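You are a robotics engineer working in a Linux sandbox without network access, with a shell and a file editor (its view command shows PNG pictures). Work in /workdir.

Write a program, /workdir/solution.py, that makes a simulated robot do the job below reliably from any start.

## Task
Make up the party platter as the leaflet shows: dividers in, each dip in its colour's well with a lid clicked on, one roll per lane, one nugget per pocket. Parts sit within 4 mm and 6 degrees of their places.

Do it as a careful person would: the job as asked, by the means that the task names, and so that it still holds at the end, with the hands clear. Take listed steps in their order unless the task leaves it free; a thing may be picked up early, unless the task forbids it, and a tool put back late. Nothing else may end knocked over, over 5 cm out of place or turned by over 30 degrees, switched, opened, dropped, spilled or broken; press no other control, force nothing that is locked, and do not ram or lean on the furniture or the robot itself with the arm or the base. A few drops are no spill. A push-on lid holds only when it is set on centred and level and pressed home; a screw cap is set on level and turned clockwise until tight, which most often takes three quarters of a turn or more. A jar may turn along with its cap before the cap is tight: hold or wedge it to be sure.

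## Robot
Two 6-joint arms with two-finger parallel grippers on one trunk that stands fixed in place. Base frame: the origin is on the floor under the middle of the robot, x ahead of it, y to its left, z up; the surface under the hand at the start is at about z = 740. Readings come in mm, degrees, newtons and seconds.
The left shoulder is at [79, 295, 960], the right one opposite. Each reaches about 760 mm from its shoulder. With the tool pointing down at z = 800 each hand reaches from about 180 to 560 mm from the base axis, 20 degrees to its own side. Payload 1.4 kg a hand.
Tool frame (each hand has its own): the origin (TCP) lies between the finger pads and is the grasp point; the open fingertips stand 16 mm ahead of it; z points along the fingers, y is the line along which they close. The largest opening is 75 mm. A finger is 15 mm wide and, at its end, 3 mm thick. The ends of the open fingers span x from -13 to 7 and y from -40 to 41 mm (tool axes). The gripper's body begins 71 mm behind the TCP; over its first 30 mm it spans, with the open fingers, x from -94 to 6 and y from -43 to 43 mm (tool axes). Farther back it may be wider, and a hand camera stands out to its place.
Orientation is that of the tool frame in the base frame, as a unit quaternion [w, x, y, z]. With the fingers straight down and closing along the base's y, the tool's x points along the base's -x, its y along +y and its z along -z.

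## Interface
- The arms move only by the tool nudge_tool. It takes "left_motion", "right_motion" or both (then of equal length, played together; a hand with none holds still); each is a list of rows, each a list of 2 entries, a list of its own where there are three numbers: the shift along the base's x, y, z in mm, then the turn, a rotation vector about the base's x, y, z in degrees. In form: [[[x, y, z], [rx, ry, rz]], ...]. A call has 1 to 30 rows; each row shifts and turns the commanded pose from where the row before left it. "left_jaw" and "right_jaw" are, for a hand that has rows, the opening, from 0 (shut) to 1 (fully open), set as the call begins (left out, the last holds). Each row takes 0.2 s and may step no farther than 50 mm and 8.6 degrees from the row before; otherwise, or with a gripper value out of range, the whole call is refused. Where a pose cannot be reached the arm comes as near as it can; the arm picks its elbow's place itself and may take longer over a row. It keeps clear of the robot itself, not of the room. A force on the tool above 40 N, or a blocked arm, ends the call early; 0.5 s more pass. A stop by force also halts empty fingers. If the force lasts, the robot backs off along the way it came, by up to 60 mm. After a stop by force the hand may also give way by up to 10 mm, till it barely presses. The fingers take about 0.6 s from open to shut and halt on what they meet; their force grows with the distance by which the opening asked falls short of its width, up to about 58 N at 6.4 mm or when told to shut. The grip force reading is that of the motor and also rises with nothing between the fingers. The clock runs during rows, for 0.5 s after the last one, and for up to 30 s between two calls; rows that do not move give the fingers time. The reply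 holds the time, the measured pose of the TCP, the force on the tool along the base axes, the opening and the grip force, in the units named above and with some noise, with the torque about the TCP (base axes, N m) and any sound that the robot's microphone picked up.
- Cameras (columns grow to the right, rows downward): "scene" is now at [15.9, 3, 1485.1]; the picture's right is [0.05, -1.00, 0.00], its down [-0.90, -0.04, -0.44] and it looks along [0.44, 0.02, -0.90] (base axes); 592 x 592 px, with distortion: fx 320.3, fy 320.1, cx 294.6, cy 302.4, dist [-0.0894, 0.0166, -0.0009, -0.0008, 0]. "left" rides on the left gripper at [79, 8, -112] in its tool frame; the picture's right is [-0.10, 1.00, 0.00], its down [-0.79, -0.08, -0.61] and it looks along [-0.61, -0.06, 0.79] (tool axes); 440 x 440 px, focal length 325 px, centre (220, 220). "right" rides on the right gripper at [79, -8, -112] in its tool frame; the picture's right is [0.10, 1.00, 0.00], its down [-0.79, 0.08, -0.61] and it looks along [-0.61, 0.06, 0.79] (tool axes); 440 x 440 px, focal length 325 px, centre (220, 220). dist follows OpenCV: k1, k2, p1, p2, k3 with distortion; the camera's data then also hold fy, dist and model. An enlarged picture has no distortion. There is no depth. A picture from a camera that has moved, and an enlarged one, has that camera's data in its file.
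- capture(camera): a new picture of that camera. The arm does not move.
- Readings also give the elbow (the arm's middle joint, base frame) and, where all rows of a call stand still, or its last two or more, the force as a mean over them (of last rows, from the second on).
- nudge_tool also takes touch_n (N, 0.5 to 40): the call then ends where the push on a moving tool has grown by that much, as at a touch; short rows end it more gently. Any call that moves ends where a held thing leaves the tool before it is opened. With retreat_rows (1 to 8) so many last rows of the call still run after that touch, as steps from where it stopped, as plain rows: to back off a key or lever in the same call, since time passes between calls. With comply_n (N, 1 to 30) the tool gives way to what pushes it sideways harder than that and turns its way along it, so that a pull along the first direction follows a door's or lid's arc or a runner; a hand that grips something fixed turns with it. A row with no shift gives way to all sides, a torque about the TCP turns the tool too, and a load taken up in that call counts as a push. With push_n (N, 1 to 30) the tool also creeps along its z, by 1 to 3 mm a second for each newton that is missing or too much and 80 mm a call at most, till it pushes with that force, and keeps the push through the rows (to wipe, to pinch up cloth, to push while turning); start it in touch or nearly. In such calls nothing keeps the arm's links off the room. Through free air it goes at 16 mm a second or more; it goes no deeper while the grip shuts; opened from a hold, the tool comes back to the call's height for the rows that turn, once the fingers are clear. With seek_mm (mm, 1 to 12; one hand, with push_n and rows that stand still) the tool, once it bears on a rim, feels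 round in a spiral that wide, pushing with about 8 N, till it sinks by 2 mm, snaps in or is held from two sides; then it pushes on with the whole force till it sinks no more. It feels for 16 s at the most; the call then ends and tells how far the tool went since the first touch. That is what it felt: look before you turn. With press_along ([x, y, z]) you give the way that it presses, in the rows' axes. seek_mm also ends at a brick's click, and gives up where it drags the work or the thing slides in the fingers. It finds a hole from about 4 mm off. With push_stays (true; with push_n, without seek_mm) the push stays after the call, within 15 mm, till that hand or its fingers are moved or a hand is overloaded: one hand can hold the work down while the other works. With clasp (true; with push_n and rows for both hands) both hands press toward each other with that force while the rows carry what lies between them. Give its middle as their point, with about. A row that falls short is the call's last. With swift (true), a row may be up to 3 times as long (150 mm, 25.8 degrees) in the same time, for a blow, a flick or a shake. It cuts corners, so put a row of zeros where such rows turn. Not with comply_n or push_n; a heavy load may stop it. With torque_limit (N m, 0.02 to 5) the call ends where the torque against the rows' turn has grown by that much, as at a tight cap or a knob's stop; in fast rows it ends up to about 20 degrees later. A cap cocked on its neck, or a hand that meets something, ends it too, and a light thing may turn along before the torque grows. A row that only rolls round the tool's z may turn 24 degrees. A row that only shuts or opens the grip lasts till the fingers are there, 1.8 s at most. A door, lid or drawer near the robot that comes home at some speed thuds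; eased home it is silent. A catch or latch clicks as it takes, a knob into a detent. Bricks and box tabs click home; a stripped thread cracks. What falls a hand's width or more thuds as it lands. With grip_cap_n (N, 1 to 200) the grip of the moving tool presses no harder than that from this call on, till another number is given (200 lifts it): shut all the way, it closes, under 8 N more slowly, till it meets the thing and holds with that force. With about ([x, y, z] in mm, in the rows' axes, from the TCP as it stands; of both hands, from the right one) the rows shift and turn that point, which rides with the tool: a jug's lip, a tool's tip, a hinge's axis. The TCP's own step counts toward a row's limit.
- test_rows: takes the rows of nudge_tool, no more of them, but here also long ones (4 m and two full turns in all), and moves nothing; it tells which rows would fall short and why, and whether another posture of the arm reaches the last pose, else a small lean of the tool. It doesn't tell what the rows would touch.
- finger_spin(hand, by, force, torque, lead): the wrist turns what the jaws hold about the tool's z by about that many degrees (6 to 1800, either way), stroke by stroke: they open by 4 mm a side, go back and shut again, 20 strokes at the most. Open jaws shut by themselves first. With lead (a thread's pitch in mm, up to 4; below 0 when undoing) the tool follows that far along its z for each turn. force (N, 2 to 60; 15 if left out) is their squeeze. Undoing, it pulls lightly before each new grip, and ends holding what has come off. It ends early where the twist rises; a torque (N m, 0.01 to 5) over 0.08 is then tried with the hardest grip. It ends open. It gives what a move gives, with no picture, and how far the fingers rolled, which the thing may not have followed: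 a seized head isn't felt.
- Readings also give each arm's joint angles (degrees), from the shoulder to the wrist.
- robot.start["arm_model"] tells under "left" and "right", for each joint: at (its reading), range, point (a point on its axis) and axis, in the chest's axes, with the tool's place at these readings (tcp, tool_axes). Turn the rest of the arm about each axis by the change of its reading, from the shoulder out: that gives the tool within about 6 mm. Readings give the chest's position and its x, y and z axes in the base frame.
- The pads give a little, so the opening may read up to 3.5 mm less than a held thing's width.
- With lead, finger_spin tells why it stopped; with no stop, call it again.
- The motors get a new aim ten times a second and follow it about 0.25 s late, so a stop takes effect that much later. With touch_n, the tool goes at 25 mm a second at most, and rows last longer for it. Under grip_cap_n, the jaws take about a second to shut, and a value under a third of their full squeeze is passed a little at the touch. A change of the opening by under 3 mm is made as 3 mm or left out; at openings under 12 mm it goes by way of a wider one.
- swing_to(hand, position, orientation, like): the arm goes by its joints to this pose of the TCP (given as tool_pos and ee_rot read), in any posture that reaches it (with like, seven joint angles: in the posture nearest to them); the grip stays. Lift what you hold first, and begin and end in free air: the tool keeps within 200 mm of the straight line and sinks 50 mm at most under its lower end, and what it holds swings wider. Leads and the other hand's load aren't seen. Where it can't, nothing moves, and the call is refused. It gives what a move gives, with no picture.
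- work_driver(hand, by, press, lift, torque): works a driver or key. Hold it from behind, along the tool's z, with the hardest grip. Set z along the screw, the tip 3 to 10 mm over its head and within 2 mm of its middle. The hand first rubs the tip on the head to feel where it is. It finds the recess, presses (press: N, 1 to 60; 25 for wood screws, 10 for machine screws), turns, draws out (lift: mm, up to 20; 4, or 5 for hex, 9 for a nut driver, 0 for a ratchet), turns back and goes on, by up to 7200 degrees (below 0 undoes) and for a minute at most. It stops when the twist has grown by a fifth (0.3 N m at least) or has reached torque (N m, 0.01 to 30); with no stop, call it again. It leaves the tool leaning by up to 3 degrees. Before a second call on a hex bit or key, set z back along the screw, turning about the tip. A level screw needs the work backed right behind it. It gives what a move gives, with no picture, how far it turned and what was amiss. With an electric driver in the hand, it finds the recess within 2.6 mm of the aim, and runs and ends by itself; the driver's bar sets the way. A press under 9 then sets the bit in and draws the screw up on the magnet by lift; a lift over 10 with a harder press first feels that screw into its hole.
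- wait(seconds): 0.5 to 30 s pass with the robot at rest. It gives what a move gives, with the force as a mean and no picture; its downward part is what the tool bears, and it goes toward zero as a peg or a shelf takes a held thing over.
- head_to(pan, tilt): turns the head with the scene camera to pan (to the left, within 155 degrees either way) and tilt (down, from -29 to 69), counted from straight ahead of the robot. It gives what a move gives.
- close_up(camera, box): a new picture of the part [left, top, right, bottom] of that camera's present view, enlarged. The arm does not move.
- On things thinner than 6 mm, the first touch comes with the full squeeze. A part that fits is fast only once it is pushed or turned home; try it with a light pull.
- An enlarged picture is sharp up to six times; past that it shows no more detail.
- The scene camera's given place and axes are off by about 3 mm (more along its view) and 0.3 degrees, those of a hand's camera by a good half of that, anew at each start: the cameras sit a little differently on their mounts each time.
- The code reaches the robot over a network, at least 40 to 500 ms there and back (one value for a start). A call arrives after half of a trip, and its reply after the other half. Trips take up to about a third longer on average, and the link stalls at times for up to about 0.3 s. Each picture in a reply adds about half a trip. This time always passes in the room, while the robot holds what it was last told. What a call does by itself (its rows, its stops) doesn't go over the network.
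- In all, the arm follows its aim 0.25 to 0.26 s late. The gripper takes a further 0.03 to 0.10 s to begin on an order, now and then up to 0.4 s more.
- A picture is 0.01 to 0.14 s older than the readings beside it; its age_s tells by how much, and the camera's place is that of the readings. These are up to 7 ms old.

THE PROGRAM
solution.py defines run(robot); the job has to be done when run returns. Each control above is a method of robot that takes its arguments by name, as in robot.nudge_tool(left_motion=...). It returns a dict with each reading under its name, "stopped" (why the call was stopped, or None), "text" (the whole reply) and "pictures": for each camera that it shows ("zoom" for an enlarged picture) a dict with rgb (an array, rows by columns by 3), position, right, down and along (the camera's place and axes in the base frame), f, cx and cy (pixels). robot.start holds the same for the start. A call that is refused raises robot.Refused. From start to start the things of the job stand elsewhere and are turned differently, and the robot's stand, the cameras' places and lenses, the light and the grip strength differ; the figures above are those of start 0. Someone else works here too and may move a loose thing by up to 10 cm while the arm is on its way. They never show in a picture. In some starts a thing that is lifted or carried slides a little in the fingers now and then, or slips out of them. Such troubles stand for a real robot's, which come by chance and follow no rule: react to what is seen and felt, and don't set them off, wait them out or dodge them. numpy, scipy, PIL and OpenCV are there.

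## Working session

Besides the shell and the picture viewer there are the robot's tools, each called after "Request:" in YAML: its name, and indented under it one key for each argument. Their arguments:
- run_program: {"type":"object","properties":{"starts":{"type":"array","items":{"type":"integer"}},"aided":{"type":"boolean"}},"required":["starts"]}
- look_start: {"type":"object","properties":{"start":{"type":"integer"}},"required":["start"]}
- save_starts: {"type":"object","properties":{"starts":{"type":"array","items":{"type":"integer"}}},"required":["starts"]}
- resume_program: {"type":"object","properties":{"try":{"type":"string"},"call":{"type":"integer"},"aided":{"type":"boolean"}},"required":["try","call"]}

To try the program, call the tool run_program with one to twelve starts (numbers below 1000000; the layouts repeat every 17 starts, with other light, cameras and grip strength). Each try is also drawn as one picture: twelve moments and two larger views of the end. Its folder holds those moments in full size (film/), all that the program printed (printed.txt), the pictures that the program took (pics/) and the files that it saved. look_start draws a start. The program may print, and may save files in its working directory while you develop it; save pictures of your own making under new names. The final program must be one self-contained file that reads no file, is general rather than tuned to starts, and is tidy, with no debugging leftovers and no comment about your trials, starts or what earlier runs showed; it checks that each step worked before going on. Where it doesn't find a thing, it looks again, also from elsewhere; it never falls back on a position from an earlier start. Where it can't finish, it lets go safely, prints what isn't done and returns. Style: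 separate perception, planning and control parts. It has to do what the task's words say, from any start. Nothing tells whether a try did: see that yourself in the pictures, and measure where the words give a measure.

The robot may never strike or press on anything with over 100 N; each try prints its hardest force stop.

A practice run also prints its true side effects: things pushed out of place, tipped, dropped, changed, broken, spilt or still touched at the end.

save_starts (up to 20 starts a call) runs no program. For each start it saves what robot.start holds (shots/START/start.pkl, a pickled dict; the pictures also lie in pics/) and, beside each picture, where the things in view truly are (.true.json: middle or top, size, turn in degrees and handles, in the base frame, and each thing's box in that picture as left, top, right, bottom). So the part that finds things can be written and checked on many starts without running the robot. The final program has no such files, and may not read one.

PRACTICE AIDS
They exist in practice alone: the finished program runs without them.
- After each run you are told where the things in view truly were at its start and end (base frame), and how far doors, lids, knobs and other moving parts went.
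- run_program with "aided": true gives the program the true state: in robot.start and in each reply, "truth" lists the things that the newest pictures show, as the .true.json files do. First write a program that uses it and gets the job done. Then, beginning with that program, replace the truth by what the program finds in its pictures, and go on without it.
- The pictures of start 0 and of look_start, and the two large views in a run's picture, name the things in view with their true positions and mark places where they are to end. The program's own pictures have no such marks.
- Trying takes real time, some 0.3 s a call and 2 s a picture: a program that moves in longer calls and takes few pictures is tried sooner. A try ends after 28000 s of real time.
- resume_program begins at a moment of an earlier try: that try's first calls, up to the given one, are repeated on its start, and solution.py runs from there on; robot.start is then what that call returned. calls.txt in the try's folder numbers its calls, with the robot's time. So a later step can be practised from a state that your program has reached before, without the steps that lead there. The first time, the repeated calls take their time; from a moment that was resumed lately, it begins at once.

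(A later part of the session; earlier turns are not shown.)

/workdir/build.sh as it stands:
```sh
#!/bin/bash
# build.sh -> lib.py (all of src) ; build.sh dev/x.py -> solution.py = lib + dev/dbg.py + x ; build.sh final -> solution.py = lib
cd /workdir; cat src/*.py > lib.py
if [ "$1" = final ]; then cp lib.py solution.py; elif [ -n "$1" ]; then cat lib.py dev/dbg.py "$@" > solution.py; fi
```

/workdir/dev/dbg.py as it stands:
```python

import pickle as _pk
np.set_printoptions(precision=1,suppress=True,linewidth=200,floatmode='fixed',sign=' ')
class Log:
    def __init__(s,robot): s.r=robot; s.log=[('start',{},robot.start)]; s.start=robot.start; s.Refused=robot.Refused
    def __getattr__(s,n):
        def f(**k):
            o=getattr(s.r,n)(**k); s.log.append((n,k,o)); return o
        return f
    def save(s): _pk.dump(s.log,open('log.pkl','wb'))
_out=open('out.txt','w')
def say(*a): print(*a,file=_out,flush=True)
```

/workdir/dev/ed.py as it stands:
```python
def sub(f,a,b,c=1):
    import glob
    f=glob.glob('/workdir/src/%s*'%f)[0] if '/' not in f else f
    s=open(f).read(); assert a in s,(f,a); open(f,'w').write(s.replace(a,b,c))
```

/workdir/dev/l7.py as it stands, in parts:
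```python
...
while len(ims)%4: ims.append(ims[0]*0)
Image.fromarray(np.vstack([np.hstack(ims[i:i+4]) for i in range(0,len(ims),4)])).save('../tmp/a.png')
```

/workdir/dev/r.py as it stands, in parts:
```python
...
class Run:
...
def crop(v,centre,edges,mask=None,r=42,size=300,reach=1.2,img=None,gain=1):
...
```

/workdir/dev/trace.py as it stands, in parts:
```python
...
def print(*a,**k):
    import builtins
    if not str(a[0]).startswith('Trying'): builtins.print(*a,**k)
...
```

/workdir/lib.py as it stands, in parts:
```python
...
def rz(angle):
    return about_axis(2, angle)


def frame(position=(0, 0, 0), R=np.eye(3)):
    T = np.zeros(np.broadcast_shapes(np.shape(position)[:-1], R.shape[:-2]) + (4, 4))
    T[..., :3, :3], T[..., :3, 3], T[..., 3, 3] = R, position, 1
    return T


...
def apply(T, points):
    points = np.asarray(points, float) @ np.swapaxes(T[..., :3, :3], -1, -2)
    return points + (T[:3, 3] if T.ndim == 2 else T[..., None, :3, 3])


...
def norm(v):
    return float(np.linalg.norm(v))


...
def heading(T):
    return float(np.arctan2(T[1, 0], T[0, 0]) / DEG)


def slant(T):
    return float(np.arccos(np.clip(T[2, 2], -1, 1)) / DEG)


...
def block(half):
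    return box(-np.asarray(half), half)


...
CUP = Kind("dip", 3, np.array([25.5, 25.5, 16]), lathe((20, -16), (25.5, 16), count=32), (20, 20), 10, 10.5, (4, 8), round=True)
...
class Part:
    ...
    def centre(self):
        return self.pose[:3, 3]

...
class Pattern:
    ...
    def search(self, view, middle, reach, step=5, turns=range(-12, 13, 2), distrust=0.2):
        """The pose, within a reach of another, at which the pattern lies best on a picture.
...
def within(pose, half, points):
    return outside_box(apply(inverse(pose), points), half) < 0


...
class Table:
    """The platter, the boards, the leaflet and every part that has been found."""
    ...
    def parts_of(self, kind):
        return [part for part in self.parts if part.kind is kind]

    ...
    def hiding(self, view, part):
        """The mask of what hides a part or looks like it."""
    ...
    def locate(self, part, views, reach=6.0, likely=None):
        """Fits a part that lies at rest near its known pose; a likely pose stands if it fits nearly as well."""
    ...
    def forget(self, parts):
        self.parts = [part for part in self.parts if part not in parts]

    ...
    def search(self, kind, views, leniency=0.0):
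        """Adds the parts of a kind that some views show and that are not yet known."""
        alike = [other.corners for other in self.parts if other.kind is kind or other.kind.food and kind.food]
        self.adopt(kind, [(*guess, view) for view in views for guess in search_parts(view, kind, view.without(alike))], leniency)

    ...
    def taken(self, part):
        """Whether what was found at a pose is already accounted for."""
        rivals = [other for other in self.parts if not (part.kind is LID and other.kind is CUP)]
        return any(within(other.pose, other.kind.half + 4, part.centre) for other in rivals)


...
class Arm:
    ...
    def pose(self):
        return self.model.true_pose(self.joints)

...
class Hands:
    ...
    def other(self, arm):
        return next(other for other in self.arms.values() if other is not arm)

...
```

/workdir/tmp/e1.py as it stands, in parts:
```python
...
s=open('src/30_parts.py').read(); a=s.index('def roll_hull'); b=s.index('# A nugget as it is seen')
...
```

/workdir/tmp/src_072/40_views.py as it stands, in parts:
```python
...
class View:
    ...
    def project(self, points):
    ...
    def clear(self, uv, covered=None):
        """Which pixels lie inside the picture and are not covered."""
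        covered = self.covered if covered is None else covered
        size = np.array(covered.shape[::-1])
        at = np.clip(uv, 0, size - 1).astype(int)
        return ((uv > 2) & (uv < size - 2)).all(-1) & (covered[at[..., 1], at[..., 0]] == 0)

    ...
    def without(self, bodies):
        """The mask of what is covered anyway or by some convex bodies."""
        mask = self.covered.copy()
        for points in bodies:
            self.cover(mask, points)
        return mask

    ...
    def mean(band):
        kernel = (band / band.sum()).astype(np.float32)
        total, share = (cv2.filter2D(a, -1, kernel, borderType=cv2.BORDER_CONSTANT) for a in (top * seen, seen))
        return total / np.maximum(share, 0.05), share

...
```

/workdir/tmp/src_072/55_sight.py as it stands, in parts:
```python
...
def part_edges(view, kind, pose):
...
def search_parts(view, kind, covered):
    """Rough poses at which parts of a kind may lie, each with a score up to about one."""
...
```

View /workdir/runs/073_start1034/film.png

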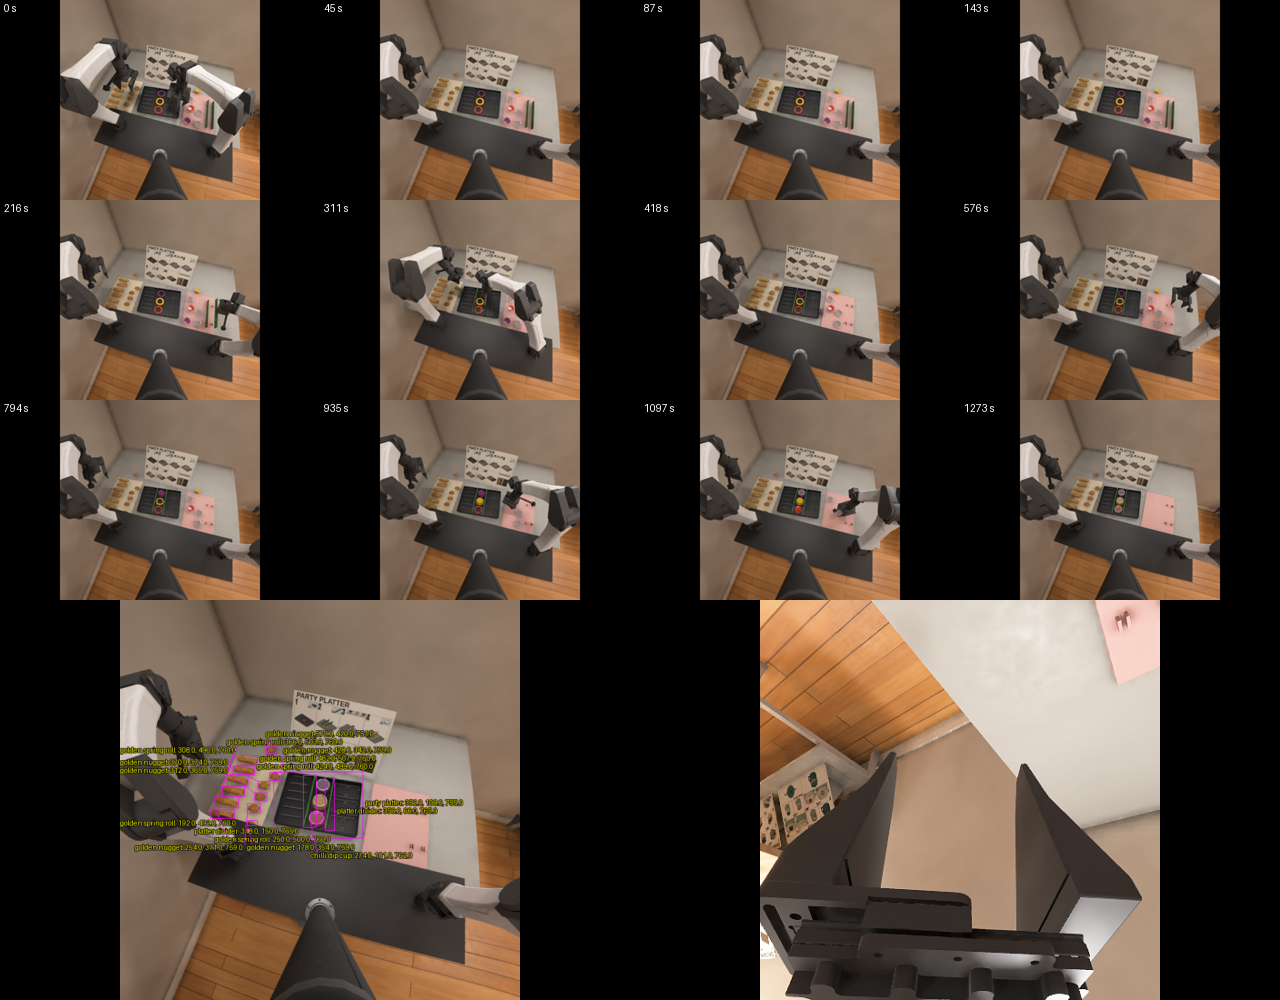

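```bash
cd /workdir && grep -n "survey\|ready" runs/072_start1034/out.txt | head -5; grep -n "survey\|ready" runs/071_start1034/out.txt | head -3; cat > dev/l8.py <<'EOF'
from r import *
from PIL import Image
R=Run('073_start1034')
prev=None
for n in sorted(R.views):
    if n>185: break
    parts=[(p[:3,3].round().tolist(),round(slant(p))) for k,p,h in R.views[n][4] if k=='dip']
    if parts!=prev: print(n,R.views[n][1],parts)
    prev=parts
EOF
cd dev; python3 l8.py; cat ../src/55_sight.py | sed -n 50,219p
```

```text
1:#34 survey [2, 2, 3, 5, 5]
2:ready [2, 3, 3, 6, 6] platter [ 353.7  108.9    5.0] offsets [ 2.1 -2.1 -0.7] [ 1.2  0.5  1.6]
18:#133 survey [2, 3, 3, 6, 6]
25:#154 survey [2, 2, 3, 6, 6]
29:#165 survey [2, 2, 3, 6, 6]
1:#33 survey [2, 3, 3, 5, 5]
2:ready [2, 3, 3, 6, 6] platter [ 353.8  108.8    5.0] offsets [ 2.1 -2.1 -0.8] [ 1.2  0.4  1.5]
19:#115 survey [2, 3, 3, 6, 6]
3 scene []
36 left [([535.0, -190.0, 763.0], 86), ([302.0, -83.0, 777.0], 65)]
63 right [([535.0, -190.0, 763.0], 86), ([302.0, -83.0, 777.0], 65), ([334.0, 130.0, 772.0], 1)]
65 right [([535.0, -190.0, 763.0], 86), ([305.0, -93.0, 771.0], 69), ([334.0, 130.0, 772.0], 1)]
81 right [([535.0, -190.0, 763.0], 86), ([325.0, -298.0, 815.0], 0), ([334.0, 130.0, 772.0], 1)]
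91 right [([535.0, -190.0, 763.0], 86), ([324.0, -300.0, 763.0], 0), ([334.0, 130.0, 772.0], 1)]
93 right [([535.0, -190.0, 763.0], 86), ([325.0, -301.0, 763.0], 0), ([334.0, 130.0, 772.0], 1)]
105 right [([535.0, -190.0, 763.0], 86), ([433.0, 114.0, 817.0], 0), ([334.0, 130.0, 772.0], 1)]
116 right [([535.0, -190.0, 763.0], 86), ([432.0, 115.0, 763.0], 0), ([334.0, 130.0, 772.0], 1)]
117 scene [([535.0, -190.0, 763.0], 86), ([431.0, 116.0, 762.0], 0), ([334.0, 130.0, 772.0], 1)]
124 right [([431.0, 117.0, 763.0], 1), ([536.0, -190.0, 763.0], 89)]
148 right [([431.0, 117.0, 763.0], 1), ([536.0, -190.0, 763.0], 89), ([267.0, 111.0, 762.0], 1)]
150 right [([431.0, 117.0, 763.0], 1), ([537.0, -193.0, 761.0], 13), ([267.0, 111.0, 762.0], 1)]
162 right [([431.0, 117.0, 763.0], 1), ([354.0, 110.0, 817.0], 0), ([267.0, 111.0, 762.0], 1)]
173 right [([431.0, 117.0, 763.0], 1), ([354.0, 109.0, 763.0], 0), ([267.0, 111.0, 762.0], 1)]
177 left [([431.0, 117.0, 763.0], 1), ([353.0, 109.0, 763.0], 2), ([267.0, 111.0, 762.0], 1)]
179 scene [([431.0, 117.0, 763.0], 1), ([354.0, 109.0, 763.0], 2)]
183 right [([431.0, 117.0, 763.0], 1), ([354.0, 109.0, 763.0], 1), ([354.0, -153.0, 764.0], 2)]

def hue_at(view, points):
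    """The hue of the colourful ones among some points."""
    uv = view.project(points)[None]
    weight = sample(view.layer(colourfulness), uv)[0] ** 4 * view.clear(uv[0]) + 1e-9
    at = np.clip(uv[0], 0, np.array(view.covered.shape[::-1]) - 1).astype(int)
    return float(np.angle(weight @ np.exp(1j * DEG * view.layer(hue)[at[:, 1], at[:, 0]])) / DEG)


def sauce_hue(view, pose):
    spots = lathe((4, 0), (10, 0)) if fallen(CUP, pose) else lathe((8, SAUCE_LEVEL), (18, SAUCE_LEVEL))
    return hue_at(view, apply(pose, spots))


def ring_edges(view, pose, radius, z, side, layer, least):
    ring = circle(60)
    points, outward = apply(pose, ring * radius + UP * z), ring @ pose[:3, :3].T
    return Edges(points, across(view, points, np.cross(pose[:3, 2], outward), outward * side), layer, least)


def divider_edges(view, pose):
    """The stripe of the top edge, and the outline of the ends: upright from the side, else a corner."""
    (length, width, height), (along, sideways, upward) = DIVIDER_RIDGE, pose[:3, :3].T
    ridge = apply(pose, np.linspace((4 - length, 0, height), (length - 4, 0, height), 40))
    m = across(view, ridge, along, sideways)
    stripe = width * (m @ sideways) * view.focal[0] / np.maximum(view.local(ridge)[:, 2], 20)
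    edges, eye = [Edges(ridge, m, bright_green, 2, stripe, swells=False)], apply(inverse(pose), view.eye)
    for x in (-length, length):
        near = -1 if eye[0] / x > 1 else 1
        if abs(eye[1]) > 0.4 * eye[2]:
            tangent, end = upward, [(x, near * width * np.sign(eye[1]), z) for z in (-4.5, -1.5, 1.5, 4.5)]
        else:
            tangent, end = sideways, [(x, y, height if near > 0 else -DIVIDER.half[2]) for y in (-0.5, 0.5)]
        end = apply(pose, end)
        edges.append(Edges(end, across(view, end, tangent, along * x), green, 0.1, weight=2.0, farther=2.0))
    return edges


def cup_edges(view, pose):
    """The border of the sauce or of the lip in front of it, the pale lip's outline, and a lifted cup's foot."""
    border, lip = (ring_edges(view, pose, radius, z, 1, colourfulness, 0.04)
                   for radius, z in ((SAUCE_RADIUS, SAUCE_LEVEL), (CUP_LIP[0], CUP.half[2])))
    hidden = ((border.points - lip.points) * lip.outward).sum(1) > 0
    border.points[hidden] = lip.points[hidden]
    edges = [border, replace(ring_edges(view, pose, CUP_LIP[1], CUP.half[2], 1, whiteness, 0.08), sure=False)]
    if pose[2, 3] > TABLE + 2 * RIM_TOP:
        points, outward = silhouette(view, apply(pose, CUP.hull), 1.5)
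        low = apply(inverse(pose), points)[:, 2] < 4
        edges.append(Edges(points[low], outward[low], redness_of_light, 10, sure=False))
    return edges


def sauce_edges(view, pose):
    """The outline of the sauce behind a cup's clear wall, and the border of its bottom, which is pale if it faces up."""
    body, ring, axis = apply(pose, SAUCE.outline), circle(60) @ pose[:3, :3].T, pose[:3, 2]
    toward = unit(view.eye - body[:60])
    near = ((ring * toward).sum(1) > 0.2) & (toward @ axis < -0.1)
    foot = body[:60][near]
    return [Edges(*silhouette(view, body, 2.0), tint, 0.04),
            Edges(foot, across(view, foot, np.cross(axis, ring[near]), axis), whiteness, 0.06, sure=upturned(pose))]


def hollow(view, pose):
    """Whether a dark hole shows where a cup's sauce should be, as in the ring of an empty well."""
    uv = view.project(apply(pose, lathe(*((radius, SAUCE_LEVEL - 2) for radius in (5, 11, 17)))))
    colour, brightness = (sample(image, uv[None])[0] for image in (view.layer(colourfulness), view.rgb.max(2)))
    dark = (colour < 0.25) & (brightness < brightness[colour.argmax()]) | (colour.max() < 0.25) & (brightness < 150)
    return (dark & view.clear(uv)).mean() > 0.15


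def part_edges(view, kind, pose):
    if kind is DIVIDER:
        return divider_edges(view, pose)
    if kind is LID:
        return [ring_edges(view, pose, radius, LID.half[2], side, whiteness, 0.03)
                for radius, side in ((LID.half[0], 1), (LID_INNER, -1))]
    if kind is CUP and unit(view.eye - pose[:3, 3]) @ pose[:3, 2] > 0.1:
        return cup_edges(view, pose)
    if kind in (CUP, SAUCE):
        return sauce_edges(view, pose)
    return [Edges(*silhouette(view, apply(pose, kind.outline), 2.0), browning, 0.04)]


# How far a part may lie from where it is expected in the hand, along the tool's axes.
IN_HAND = {DIVIDER: spread([3, 1, 1.5], [1, 2, 1]), CUP: spread([3, 1.5, 1.5], [2, 4, 2]), LID: spread([3, 1.5, 1], [2, 3, 2]),
           ROLL: spread([4, 1.5, 1.5], [1.2, 1.2, 3]), NUGGET: spread([4, 2, 1.5], [4, 4, 8])}


def squashed(kind, direction, amount):
    """A soft kind as it looks in the fingers: squeezed along a direction, and a little longer."""
    across_grip = kind.outline @ direction
    share = amount / np.ptp(across_grip)
    return replace(kind, outline=(kind.outline - np.outer(across_grip, direction) * share) * [1.035, 1, 1])


def divider_slide(views, pose):
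    """How far along its length a divider seems to lie from a pose that is right in all else."""
    along, slides = np.arange(-220, 221, 4), np.arange(-100, 101, 4)
    points, votes = apply(pose, np.outer(along, [1, 0, 0]) + UP * 8), np.zeros(len(along))
    for view, covered in views:
        uv = view.project(points)
        votes += (sample(view.layer(green), uv[None])[0] - 0.5) * (view.clear(uv, covered) & (view.local(points)[:, 2] > 20))
    return slides[np.argmax((abs(along - slides[:, None]) <= DIVIDER.half[0]) @ votes - abs(slides) / 40)]


def fit_part(kind, views, expected, doubt, start=None, reach=5.0):
    """views: pairs of a view and the mask of what hides the part in it."""
    noise, swell = (0.8, 0.7) if kind.food else (0.45, 2.0 if kind is DIVIDER else 1e-3)
    reaches = np.geomspace(reach, 2.5 * noise, 4)

    def edges_at(pose):
        return [(view, edges, covered) for view, covered in views for edges in part_edges(view, kind, pose)]

    fit = fit_pose(edges_at, expected, doubt, reaches, noise, start, swell)
    if kind is DIVIDER and abs(slide := divider_slide(views, fit.pose)) > 6:
        start = shifted(fit.pose, slide * fit.pose[:3, 0])
        along = start[:3, 0] * ((start - expected)[:3, 3] @ start[:3, 0])
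        slid = fit_pose(edges_at, shifted(expected, along), doubt, reaches, noise, start, swell)
        return max(fit, slid, key=lambda fit: fit.share)
    return fit


def table_grid(z, step):
    return ground_grid((130, -680), (860, 680), z, step)


def search_dividers(view, covered):
    grid = table_grid(TABLE + BOARD + DIVIDER.half[2], 2)
    top, seen = view.flatten(view.layer(greenness) / (view.rgb[..., 1] + 25), grid, covered)
    count, labels = cv2.connectedComponents(((top > 0.08) & seen).astype(np.uint8))
    found = []
    for points in (grid[labels == k] for k in range(1, count)):
        if len(points) > 120:
            spreads, axes = np.linalg.eigh(np.cov(points[:, :2].T))
            length = np.sqrt(3 * spreads[1]) / DIVIDER.half[0]
            yaw = wrap(np.arctan2(axes[1, 1], axes[0, 1]) / DEG, 180)
            found.append((min(length, 1 / length), frame(points.mean(0), rz(yaw))))
    return found


def search_patches(view, covered):
    """Patches of any colour and of about a cup's size, each with a score."""
    def bands(points):
        radius = np.linalg.norm(points, axis=-1)
        return radius < 15, abs(radius - 33) < 3

    image = ramp(view.layer(tint), 0.25, 0.45)
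    return search_shape(view, image, table_grid(TABLE + CUP.half[0], 2), bands, 36, [0], 3, 40, covered)


def search_parts(view, kind, covered):
    """Rough poses at which parts of a kind may lie, each with a score up to about one."""
    def bands(points):
        radius = np.linalg.norm(points, axis=-1)
        if kind is LID:
            off = abs(radius - (LID.half[0] + LID_INNER) / 2)
            return off < 1.3, (off > 2.5) & (off < 5)
        outside = radius - SAUCE_RADIUS if kind is CUP else outside_box(points, kind.half, 6 if kind is ROLL else 15)
        return outside < -2, (outside > 3) & (outside < 9)

    if kind is DIVIDER:
        return search_dividers(view, covered)
    image, level, step = {LID: (4 * view.layer(whiteness), LID.half[2], 1), CUP: (1.4 * view.layer(sauce), SAUCE_LEVEL, 2)
                          }.get(kind, (view.layer(crust), 0, 2))
    yaws = [0] if kind.round else np.arange(0, 180, 6 if kind is ROLL else 15)
    grid = table_grid(TABLE + BOARD + kind.half[2] + level, step)
    found = search_shape(view, image, grid, bands, kind.half[0] + 10, yaws, kind.count + 6, 1.7 * kind.half[1], covered)
    return [(score, shifted(pose, -UP * level)) for score, pose in found]
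```

```bash
cd /workdir && cat > dev/l9.py <<'EOF'
from r import *
from PIL import Image
R=Run('073_start1034'); ims=[]
at=np.array([353,-154,764.])
for n in sorted(R.views):
    if n>183: break
    T,v,arms=R.at(n)
    if v.clear(v.project(at+block([25,25,15]))).mean()<0.6: continue
    T.forget([p for p in T.parts_of(CUP) if norm(p.centre-at)<30])
    g=[(round(s,2),p[:3,3].round()) for s,p in search_parts(v,CUP,v.without([p.corners for p in T.parts_of(CUP)])) if norm(p[:2,3]-at[:2])<30]
    p=Part(CUP,frame(at)); f=T.locate(p,[v],9)
    print(n,v.camera,g,f.matched,f.visible,round(f.share,2))
    if len(ims)<12:
        im=crop(v,at,part_edges(v,CUP,f.pose),T.hiding(v,p),50,400); cv2.putText(im,'%d %s'%(n,v.camera),(5,25),0,.8,(255,255,0),2); ims.append(im)
while len(ims)%4: ims.append(ims[0]*0)
Image.fromarray(np.vstack([np.hstack(ims[i:i+4]) for i in range(0,len(ims),4)])).save('../tmp/a.png')
EOF
cd dev; python3 l9.py; sed -n 1,50p ../src/55_sight.py; grep -n "def search_shape" -A32 ../src/40_views.py
```

```text
3 scene [(0.95, array([ 360.0, -160.0,  764.0]))] 39 75 0.52
8 left [(0.94, array([ 350.0, -148.0,  764.0]))] 37 81 0.46
29 scene [(0.95, array([ 354.0, -156.0,  764.0]))] 40 75 0.53
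31 scene [(0.96, array([ 352.0, -156.0,  764.0]))] 46 74 0.62
34 scene [(0.96, array([ 352.0, -156.0,  764.0]))] 46 74 0.62
51 right [(1.4, array([ 352.0, -154.0,  764.0]))] 51 60 0.85
57 right [(1.11, array([ 352.0, -166.0,  764.0]))] 33 39 0.85
93 right [(1.09, array([ 354.0, -154.0,  764.0]))] 67 92 0.73
122 scene [(0.97, array([ 354.0, -156.0,  764.0]))] 47 74 0.64
136 right [(1.4, array([ 352.0, -154.0,  764.0]))] 51 63 0.81
142 right [(1.12, array([ 352.0, -166.0,  764.0]))] 33 39 0.85
181 scene [(0.96, array([ 354.0, -156.0,  764.0]))] 45 75 0.6
183 right [(1.28, array([ 352.0, -156.0,  764.0]))] 81 90 0.9
# ======================================================================================
# Perception: the parts, the boards and the leaflet
# ======================================================================================

def hue(view):
    return wrap(cv2.cvtColor(smooth(view.rgb, 0.8), cv2.COLOR_RGB2HSV)[..., 0] - 20) + 20


def golden(view):
    return ramp(view.layer(hue), 14, 20) * ramp(view.layer(hue), 43, 38)


def crust(view):
    return ramp(view.layer(colourfulness), 0.36, 0.48) * golden(view)


def sauce(view):
    return ramp(view.layer(colourfulness), 0.32, 0.46) * (1 - golden(view)) * (view.layer(hue) < 75)


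def tint(view):
    """Colourfulness, with more weight on purple, which shows only faintly through a cup's wall."""
    rgb = smooth(view.rgb, 0.8)
    return view.layer(colourfulness) + np.maximum(rgb[..., 2] - rgb[..., 1], 0) / (rgb.max(2) + 25)


def browning(view):
    rgb = smooth(view.rgb, 0.8)
    return (rgb[..., 0] - rgb[..., 2]) / (rgb.max(2) + 12)


def greenness(view):
    rgb = smooth(view.rgb, 0.7)
    return rgb[..., 1] - np.maximum(rgb[..., 0], rgb[..., 2])


def bright_green(view):
    """Brightest on a divider's top edge; its faces are darker, or mirror what is near."""
    return np.maximum(view.layer(greenness), 0) * smooth(view.rgb[..., 1], 0.7) / 150


def green(view):
    """Even all over a divider, so that it falls off at its outline."""
    return ramp(view.layer(greenness) / (smooth(view.rgb[..., 1], 0.7) + 25), 0.03, 0.2)


def whiteness(view):
    return np.log(smooth(view.rgb.min(2), 0.6) + 20)


125:def search_shape(view, image, grid, bands, size, yaws, count=1, apart=0, covered=None):
126-    """Slides a shape over a top view of the image; gives the best places as (score, pose).
127-
128-    bands(points) tells which points lie in the shape's bright band and which in its dark one.
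129-    """
130-    top, seen = view.flatten(image, grid, covered)
131-    step = grid[1, 0, 0] - grid[0, 0, 0]
132-    y, x, width, length = cv2.boundingRect(seen.astype(np.uint8))
133-    if not width:
134-        return []
135-    top, seen, grid = (a[x:x + length, y:y + width].astype(np.float32) for a in (top, seen, grid))
136-    size = np.ceil(size / step) * step
137-    around = ground_grid((-size, -size), (size + 0.1, size + 0.1), 0, step)
138-
139-    def mean(band):
140-        kernel = (band / band.sum()).astype(np.float32)
141-        total, share = (cv2.filter2D(a, -1, kernel, borderType=cv2.BORDER_CONSTANT) for a in (top * seen, seen))
142-        return total / np.maximum(share, 0.05), share
143-
144-    scores = []
145-    for yaw in yaws:
146-        (bright, share), (dark, dark_share) = map(mean, bands(around @ rz(yaw)))
147-        scores.append((bright - dark) * ramp(np.minimum(share, dark_share + 0.2), 0.4, 0.9) ** 0.5)
148-    score, turn, found = np.max(scores, 0), np.argmax(scores, 0), []
149-    for _ in range(count):
150-        at = np.unravel_index(score.argmax(), score.shape)
151-        found.append((float(score[at]), frame(grid[at], rz(yaws[turn[at]]))))
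152-        score[np.linalg.norm(grid - grid[at], axis=-1) < apart] = -1
153-    return found
154-
155-
156-@dataclass
157-class Edges:
```

```bash
cd /workdir && cat > dev/l10.py <<'EOF'
from r import *
R=Run('073_start1034')
ex=Table.examine
def _ex(s,part,view,len_):
    p0=part.pose; o=ex(s,part,view,len_); print('   examine',p0[:3,3].round(),'->',part.centre.round(),round(slant(part.pose)),o,'taken',s.taken(part)); return o
Table.examine=_ex
lo=Table.locate
def _lo(s,*a,**k):
    f=lo(s,*a,**k); print('      locate',f.matched,f.visible,round(slant(f.pose))); return f
Table.locate=_lo
for n in (34,51,122,136,181):
    T,v,arms=R.at(n); print(n,[(p.kind.name,p.centre.round().tolist()) for p in T.parts if p.centre[1]<0 or p.kind is CUP])
    if n==122: T.forget([p for p in T.parts_of(CUP) if norm(p.centre[:2]-(431,116))>9])
    T.search(CUP,[v]); print(' ->',[(p.centre.round().tolist(),round(slant(p.pose))) for p in T.parts_of(CUP)])
EOF
cd dev; python3 l10.py
```

```text
34 []
      locate 31 72 6
      locate 78 89 86
   examine [ 541.0 -191.0  760.0] -> [ 535.0 -190.0  763.0] 86 True taken False
 -> [([535.0, -190.0, 763.0], 86)]
51 [('dip', [535.0, -190.0, 763.0]), ('lid', [241.0, -225.0, 752.0]), ('lid', [336.0, -225.0, 752.0]), ('lid', [444.0, -137.0, 752.0]), ('dip', [302.0, -83.0, 777.0])]
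 -> [([535.0, -190.0, 763.0], 86), ([302.0, -83.0, 777.0], 65)]
122 [('dip', [535.0, -190.0, 763.0]), ('lid', [241.0, -225.0, 752.0]), ('lid', [336.0, -225.0, 752.0]), ('lid', [444.0, -137.0, 752.0]), ('dip', [431.0, 116.0, 762.0]), ('dip', [334.0, 130.0, 772.0])]
      locate 30 72 6
      locate 80 89 89
   examine [ 541.0 -191.0  760.0] -> [ 536.0 -190.0  763.0] 89 True taken False
 -> [([431.0, 116.0, 762.0], 0), ([536.0, -190.0, 763.0], 89)]
136 [('lid', [242.0, -225.0, 752.0]), ('lid', [337.0, -225.0, 752.0]), ('lid', [445.0, -136.0, 752.0]), ('dip', [431.0, 117.0, 763.0]), ('dip', [536.0, -190.0, 763.0])]
 -> [([431.0, 117.0, 763.0], 1), ([536.0, -190.0, 763.0], 89)]
181 [('lid', [242.0, -225.0, 752.0]), ('lid', [337.0, -225.0, 752.0]), ('lid', [445.0, -136.0, 752.0]), ('dip', [431.0, 117.0, 763.0]), ('dip', [354.0, 109.0, 763.0])]
      locate 47 74 2
   examine [ 354.0 -156.0  764.0] -> [ 354.0 -153.0  764.0] 2 True taken False
 -> [([431.0, 117.0, 763.0], 1), ([354.0, 109.0, 763.0], 2), ([354.0, -153.0, 764.0], 2)]
```

```bash
cd /workdir && grep -n "rz(heading(" src/*.py; grep -n "within(\|outside_box(" src/*.py; sed -n 1,142p src/10_geometry.py
```

```text
src/60_table.py:96:        right, under, left = self.ground(apply(frame(pose[:3, 3], rz(heading(pose))), lines)) - TABLE
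src/60_table.py:101:        level, side = frame(pose[:3, 3], rz(heading(pose))), self.board_beside(kind, pose)
src/60_table.py:122:        level = frame(pose[:3, 3], rz(heading(pose)))
src/60_table.py:130:        R = rz(heading(pose)) @ rx(angle)
src/85_handling.py:264:        facing = rz(heading(tool))
src/30_parts.py:25:    rim = outside_box(points, PLATTER_HALF)
src/30_parts.py:29:        low_walls |= abs(outside_box(points[..., :2] - pocket, POCKET_HALF)) < 1.7
src/40_views.py:119:def outside_box(points, half, rounding=0.0):
src/50_platter.py:89:        outside = outside_box(points, PLATTER_HALF)
src/55_sight.py:207:        outside = radius - SAUCE_RADIUS if kind is CUP else outside_box(points, kind.half, 6 if kind is ROLL else 15)
src/60_table.py:5:def within(pose, half, points):
src/60_table.py:6:    return outside_box(apply(inverse(pose), points), half) < 0
src/60_table.py:38:        return bool(within(self.platter, PLATTER_HALF + margin, pose[:3, 3]))
src/60_table.py:52:        on_board = np.any([within(board, BOARD_HALF, points) for board in self.boards], 0)
src/60_table.py:84:            return (outside_box(points, place.kind.half, min(place.kind.half[:2])) < 0).any() and not self.settled(part)
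src/60_table.py:166:            if within(old_platter, PLATTER_HALF, part.centre):
src/60_table.py:295:        return any(within(other.pose, other.kind.half + 4, part.centre) for other in rivals)
"""Makes up the party platter: dividers, dips, lids, rolls and nuggets, in the leaflet's order.

Lengths are in mm and angles in degrees. A pose is a 4 x 4 matrix; a small change of a pose is six
numbers, a shift and a rotation vector along the base's axes, about the pose's own origin. Most
functions of a pose also take a stack of poses.
"""
import copy
import itertools
from contextlib import suppress
from dataclasses import dataclass, replace

import cv2
import numpy as np
from scipy.optimize import linprog

# ======================================================================================
# Geometry
# ======================================================================================

UP = np.array([0.0, 0.0, 1.0])
DEG = np.pi / 180


def rot(vector):
    return cv2.Rodrigues(np.asarray(vector, float) * DEG)[0]


def rotvec(R):
    return cv2.Rodrigues(np.ascontiguousarray(R))[0].ravel() / DEG


def about_axis(axis, angle):
    angle = np.asarray(angle, float) * DEG
    i, j = (axis + 1) % 3, (axis + 2) % 3
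    R = np.zeros(angle.shape + (3, 3))
    R[..., axis, axis] = 1
    R[..., i, i] = R[..., j, j] = np.cos(angle)
    R[..., j, i], R[..., i, j] = np.sin(angle), -np.sin(angle)
    return R


def rx(angle):
    return about_axis(0, angle)


def ry(angle):
    return about_axis(1, angle)


def rz(angle):
    return about_axis(2, angle)


def frame(position=(0, 0, 0), R=np.eye(3)):
    T = np.zeros(np.broadcast_shapes(np.shape(position)[:-1], R.shape[:-2]) + (4, 4))
    T[..., :3, :3], T[..., :3, 3], T[..., 3, 3] = R, position, 1
    return T


def inverse(T):
    return frame(-T[:3, :3].T @ T[:3, 3], T[:3, :3].T)


def apply(T, points):
    points = np.asarray(points, float) @ np.swapaxes(T[..., :3, :3], -1, -2)
    return points + (T[:3, 3] if T.ndim == 2 else T[..., None, :3, 3])


def shifted(T, shift):
    return frame(T[..., :3, 3] + shift, T[..., :3, :3])


def turned(T, angle):
    """A pose turned about the upright through its origin."""
    return frame(T[:3, 3], rz(angle) @ T[:3, :3])


def changed(T, change):
    return frame(T[:3, 3] + change[:3], rot(change[3:]) @ T[:3, :3])


def difference(A, B):
    """The change that takes pose B to pose A."""
    return np.r_[A[:3, 3] - B[:3, 3], rotvec(A[:3, :3] @ B[:3, :3].T)]


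def lever(arm):
    """Turns a change about one point into the same change about a point `arm` farther on."""
    A = np.eye(6)
    A[:3, 3:] = np.cross(np.eye(3), arm).T * DEG
    return A


def norm(v):
    return float(np.linalg.norm(v))


def unit(v):
    return v / np.maximum(np.linalg.norm(v, axis=-1, keepdims=True), 1e-9)


def wrap(angle, period=360.0):
    return (angle + period / 2) % period - period / 2


def heading(T):
    return float(np.arctan2(T[1, 0], T[0, 0]) / DEG)


def slant(T):
    return float(np.arccos(np.clip(T[2, 2], -1, 1)) / DEG)


def circle(count):
    a = np.arange(count) * 2 * np.pi / count
    return np.c_[np.cos(a), np.sin(a), 0 * a]


def box(low, high):
    return np.array(list(itertools.product(*zip(low, high))), float)


def block(half):
    return box(-np.asarray(half), half)


def combinations(*choices):
    """Every way to take one of each list, as one array for each list."""
    return np.array(list(itertools.product(*choices)), float).T


def surface(low, high, step):
    """Points on the faces of a box."""
    axes = [np.linspace(a, b, int((b - a) / step) + 2) for a, b in zip(low, high)]
    points = combinations(*axes).T
    return points[((points == low) | (points == high)).any(1)]


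def ramp(value, start, end):
    return np.clip((value - start) / (end - start), 0, 1)
```

```bash
cd /workdir && python3 - <<'EOF'
import sys; sys.path[:0]=['dev']
from ed import *
sub('10','''def circle(count):''','''def levelled(T):
    return frame(T[:3, 3], rz(heading(T)))


def circle(count):''')
sub('60','apply(frame(pose[:3, 3], rz(heading(pose))), lines)','apply(levelled(pose), lines)')
sub('60','level, side = frame(pose[:3, 3], rz(heading(pose))), self','level, side = levelled(pose), self')
sub('60','level = frame(pose[:3, 3], rz(heading(pose)))','level = levelled(pose)')
sub('60','any(within(other.pose, other.kind.half + 4','any(within(levelled(other.pose), other.kind.half + 4')
EOF
./build.sh; cd dev; python3 l10.py | grep -e '->' | grep -v examine; cd ..; cp -r src tmp/src_074; ./build.sh dev/trace.py
```

```text
 -> [([535.0, -190.0, 763.0], 86), ([353.0, -153.0, 764.0], 2)]
 -> [([535.0, -190.0, 763.0], 86), ([302.0, -83.0, 777.0], 65), ([353.0, -154.0, 764.0], 0)]
 -> [([431.0, 116.0, 762.0], 0), ([536.0, -190.0, 763.0], 89), ([354.0, -153.0, 764.0], 2)]
 -> [([431.0, 117.0, 763.0], 1), ([536.0, -190.0, 763.0], 89), ([354.0, -154.0, 764.0], 1)]
 -> [([431.0, 117.0, 763.0], 1), ([354.0, 109.0, 763.0], 2), ([354.0, -153.0, 764.0], 2)]
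```

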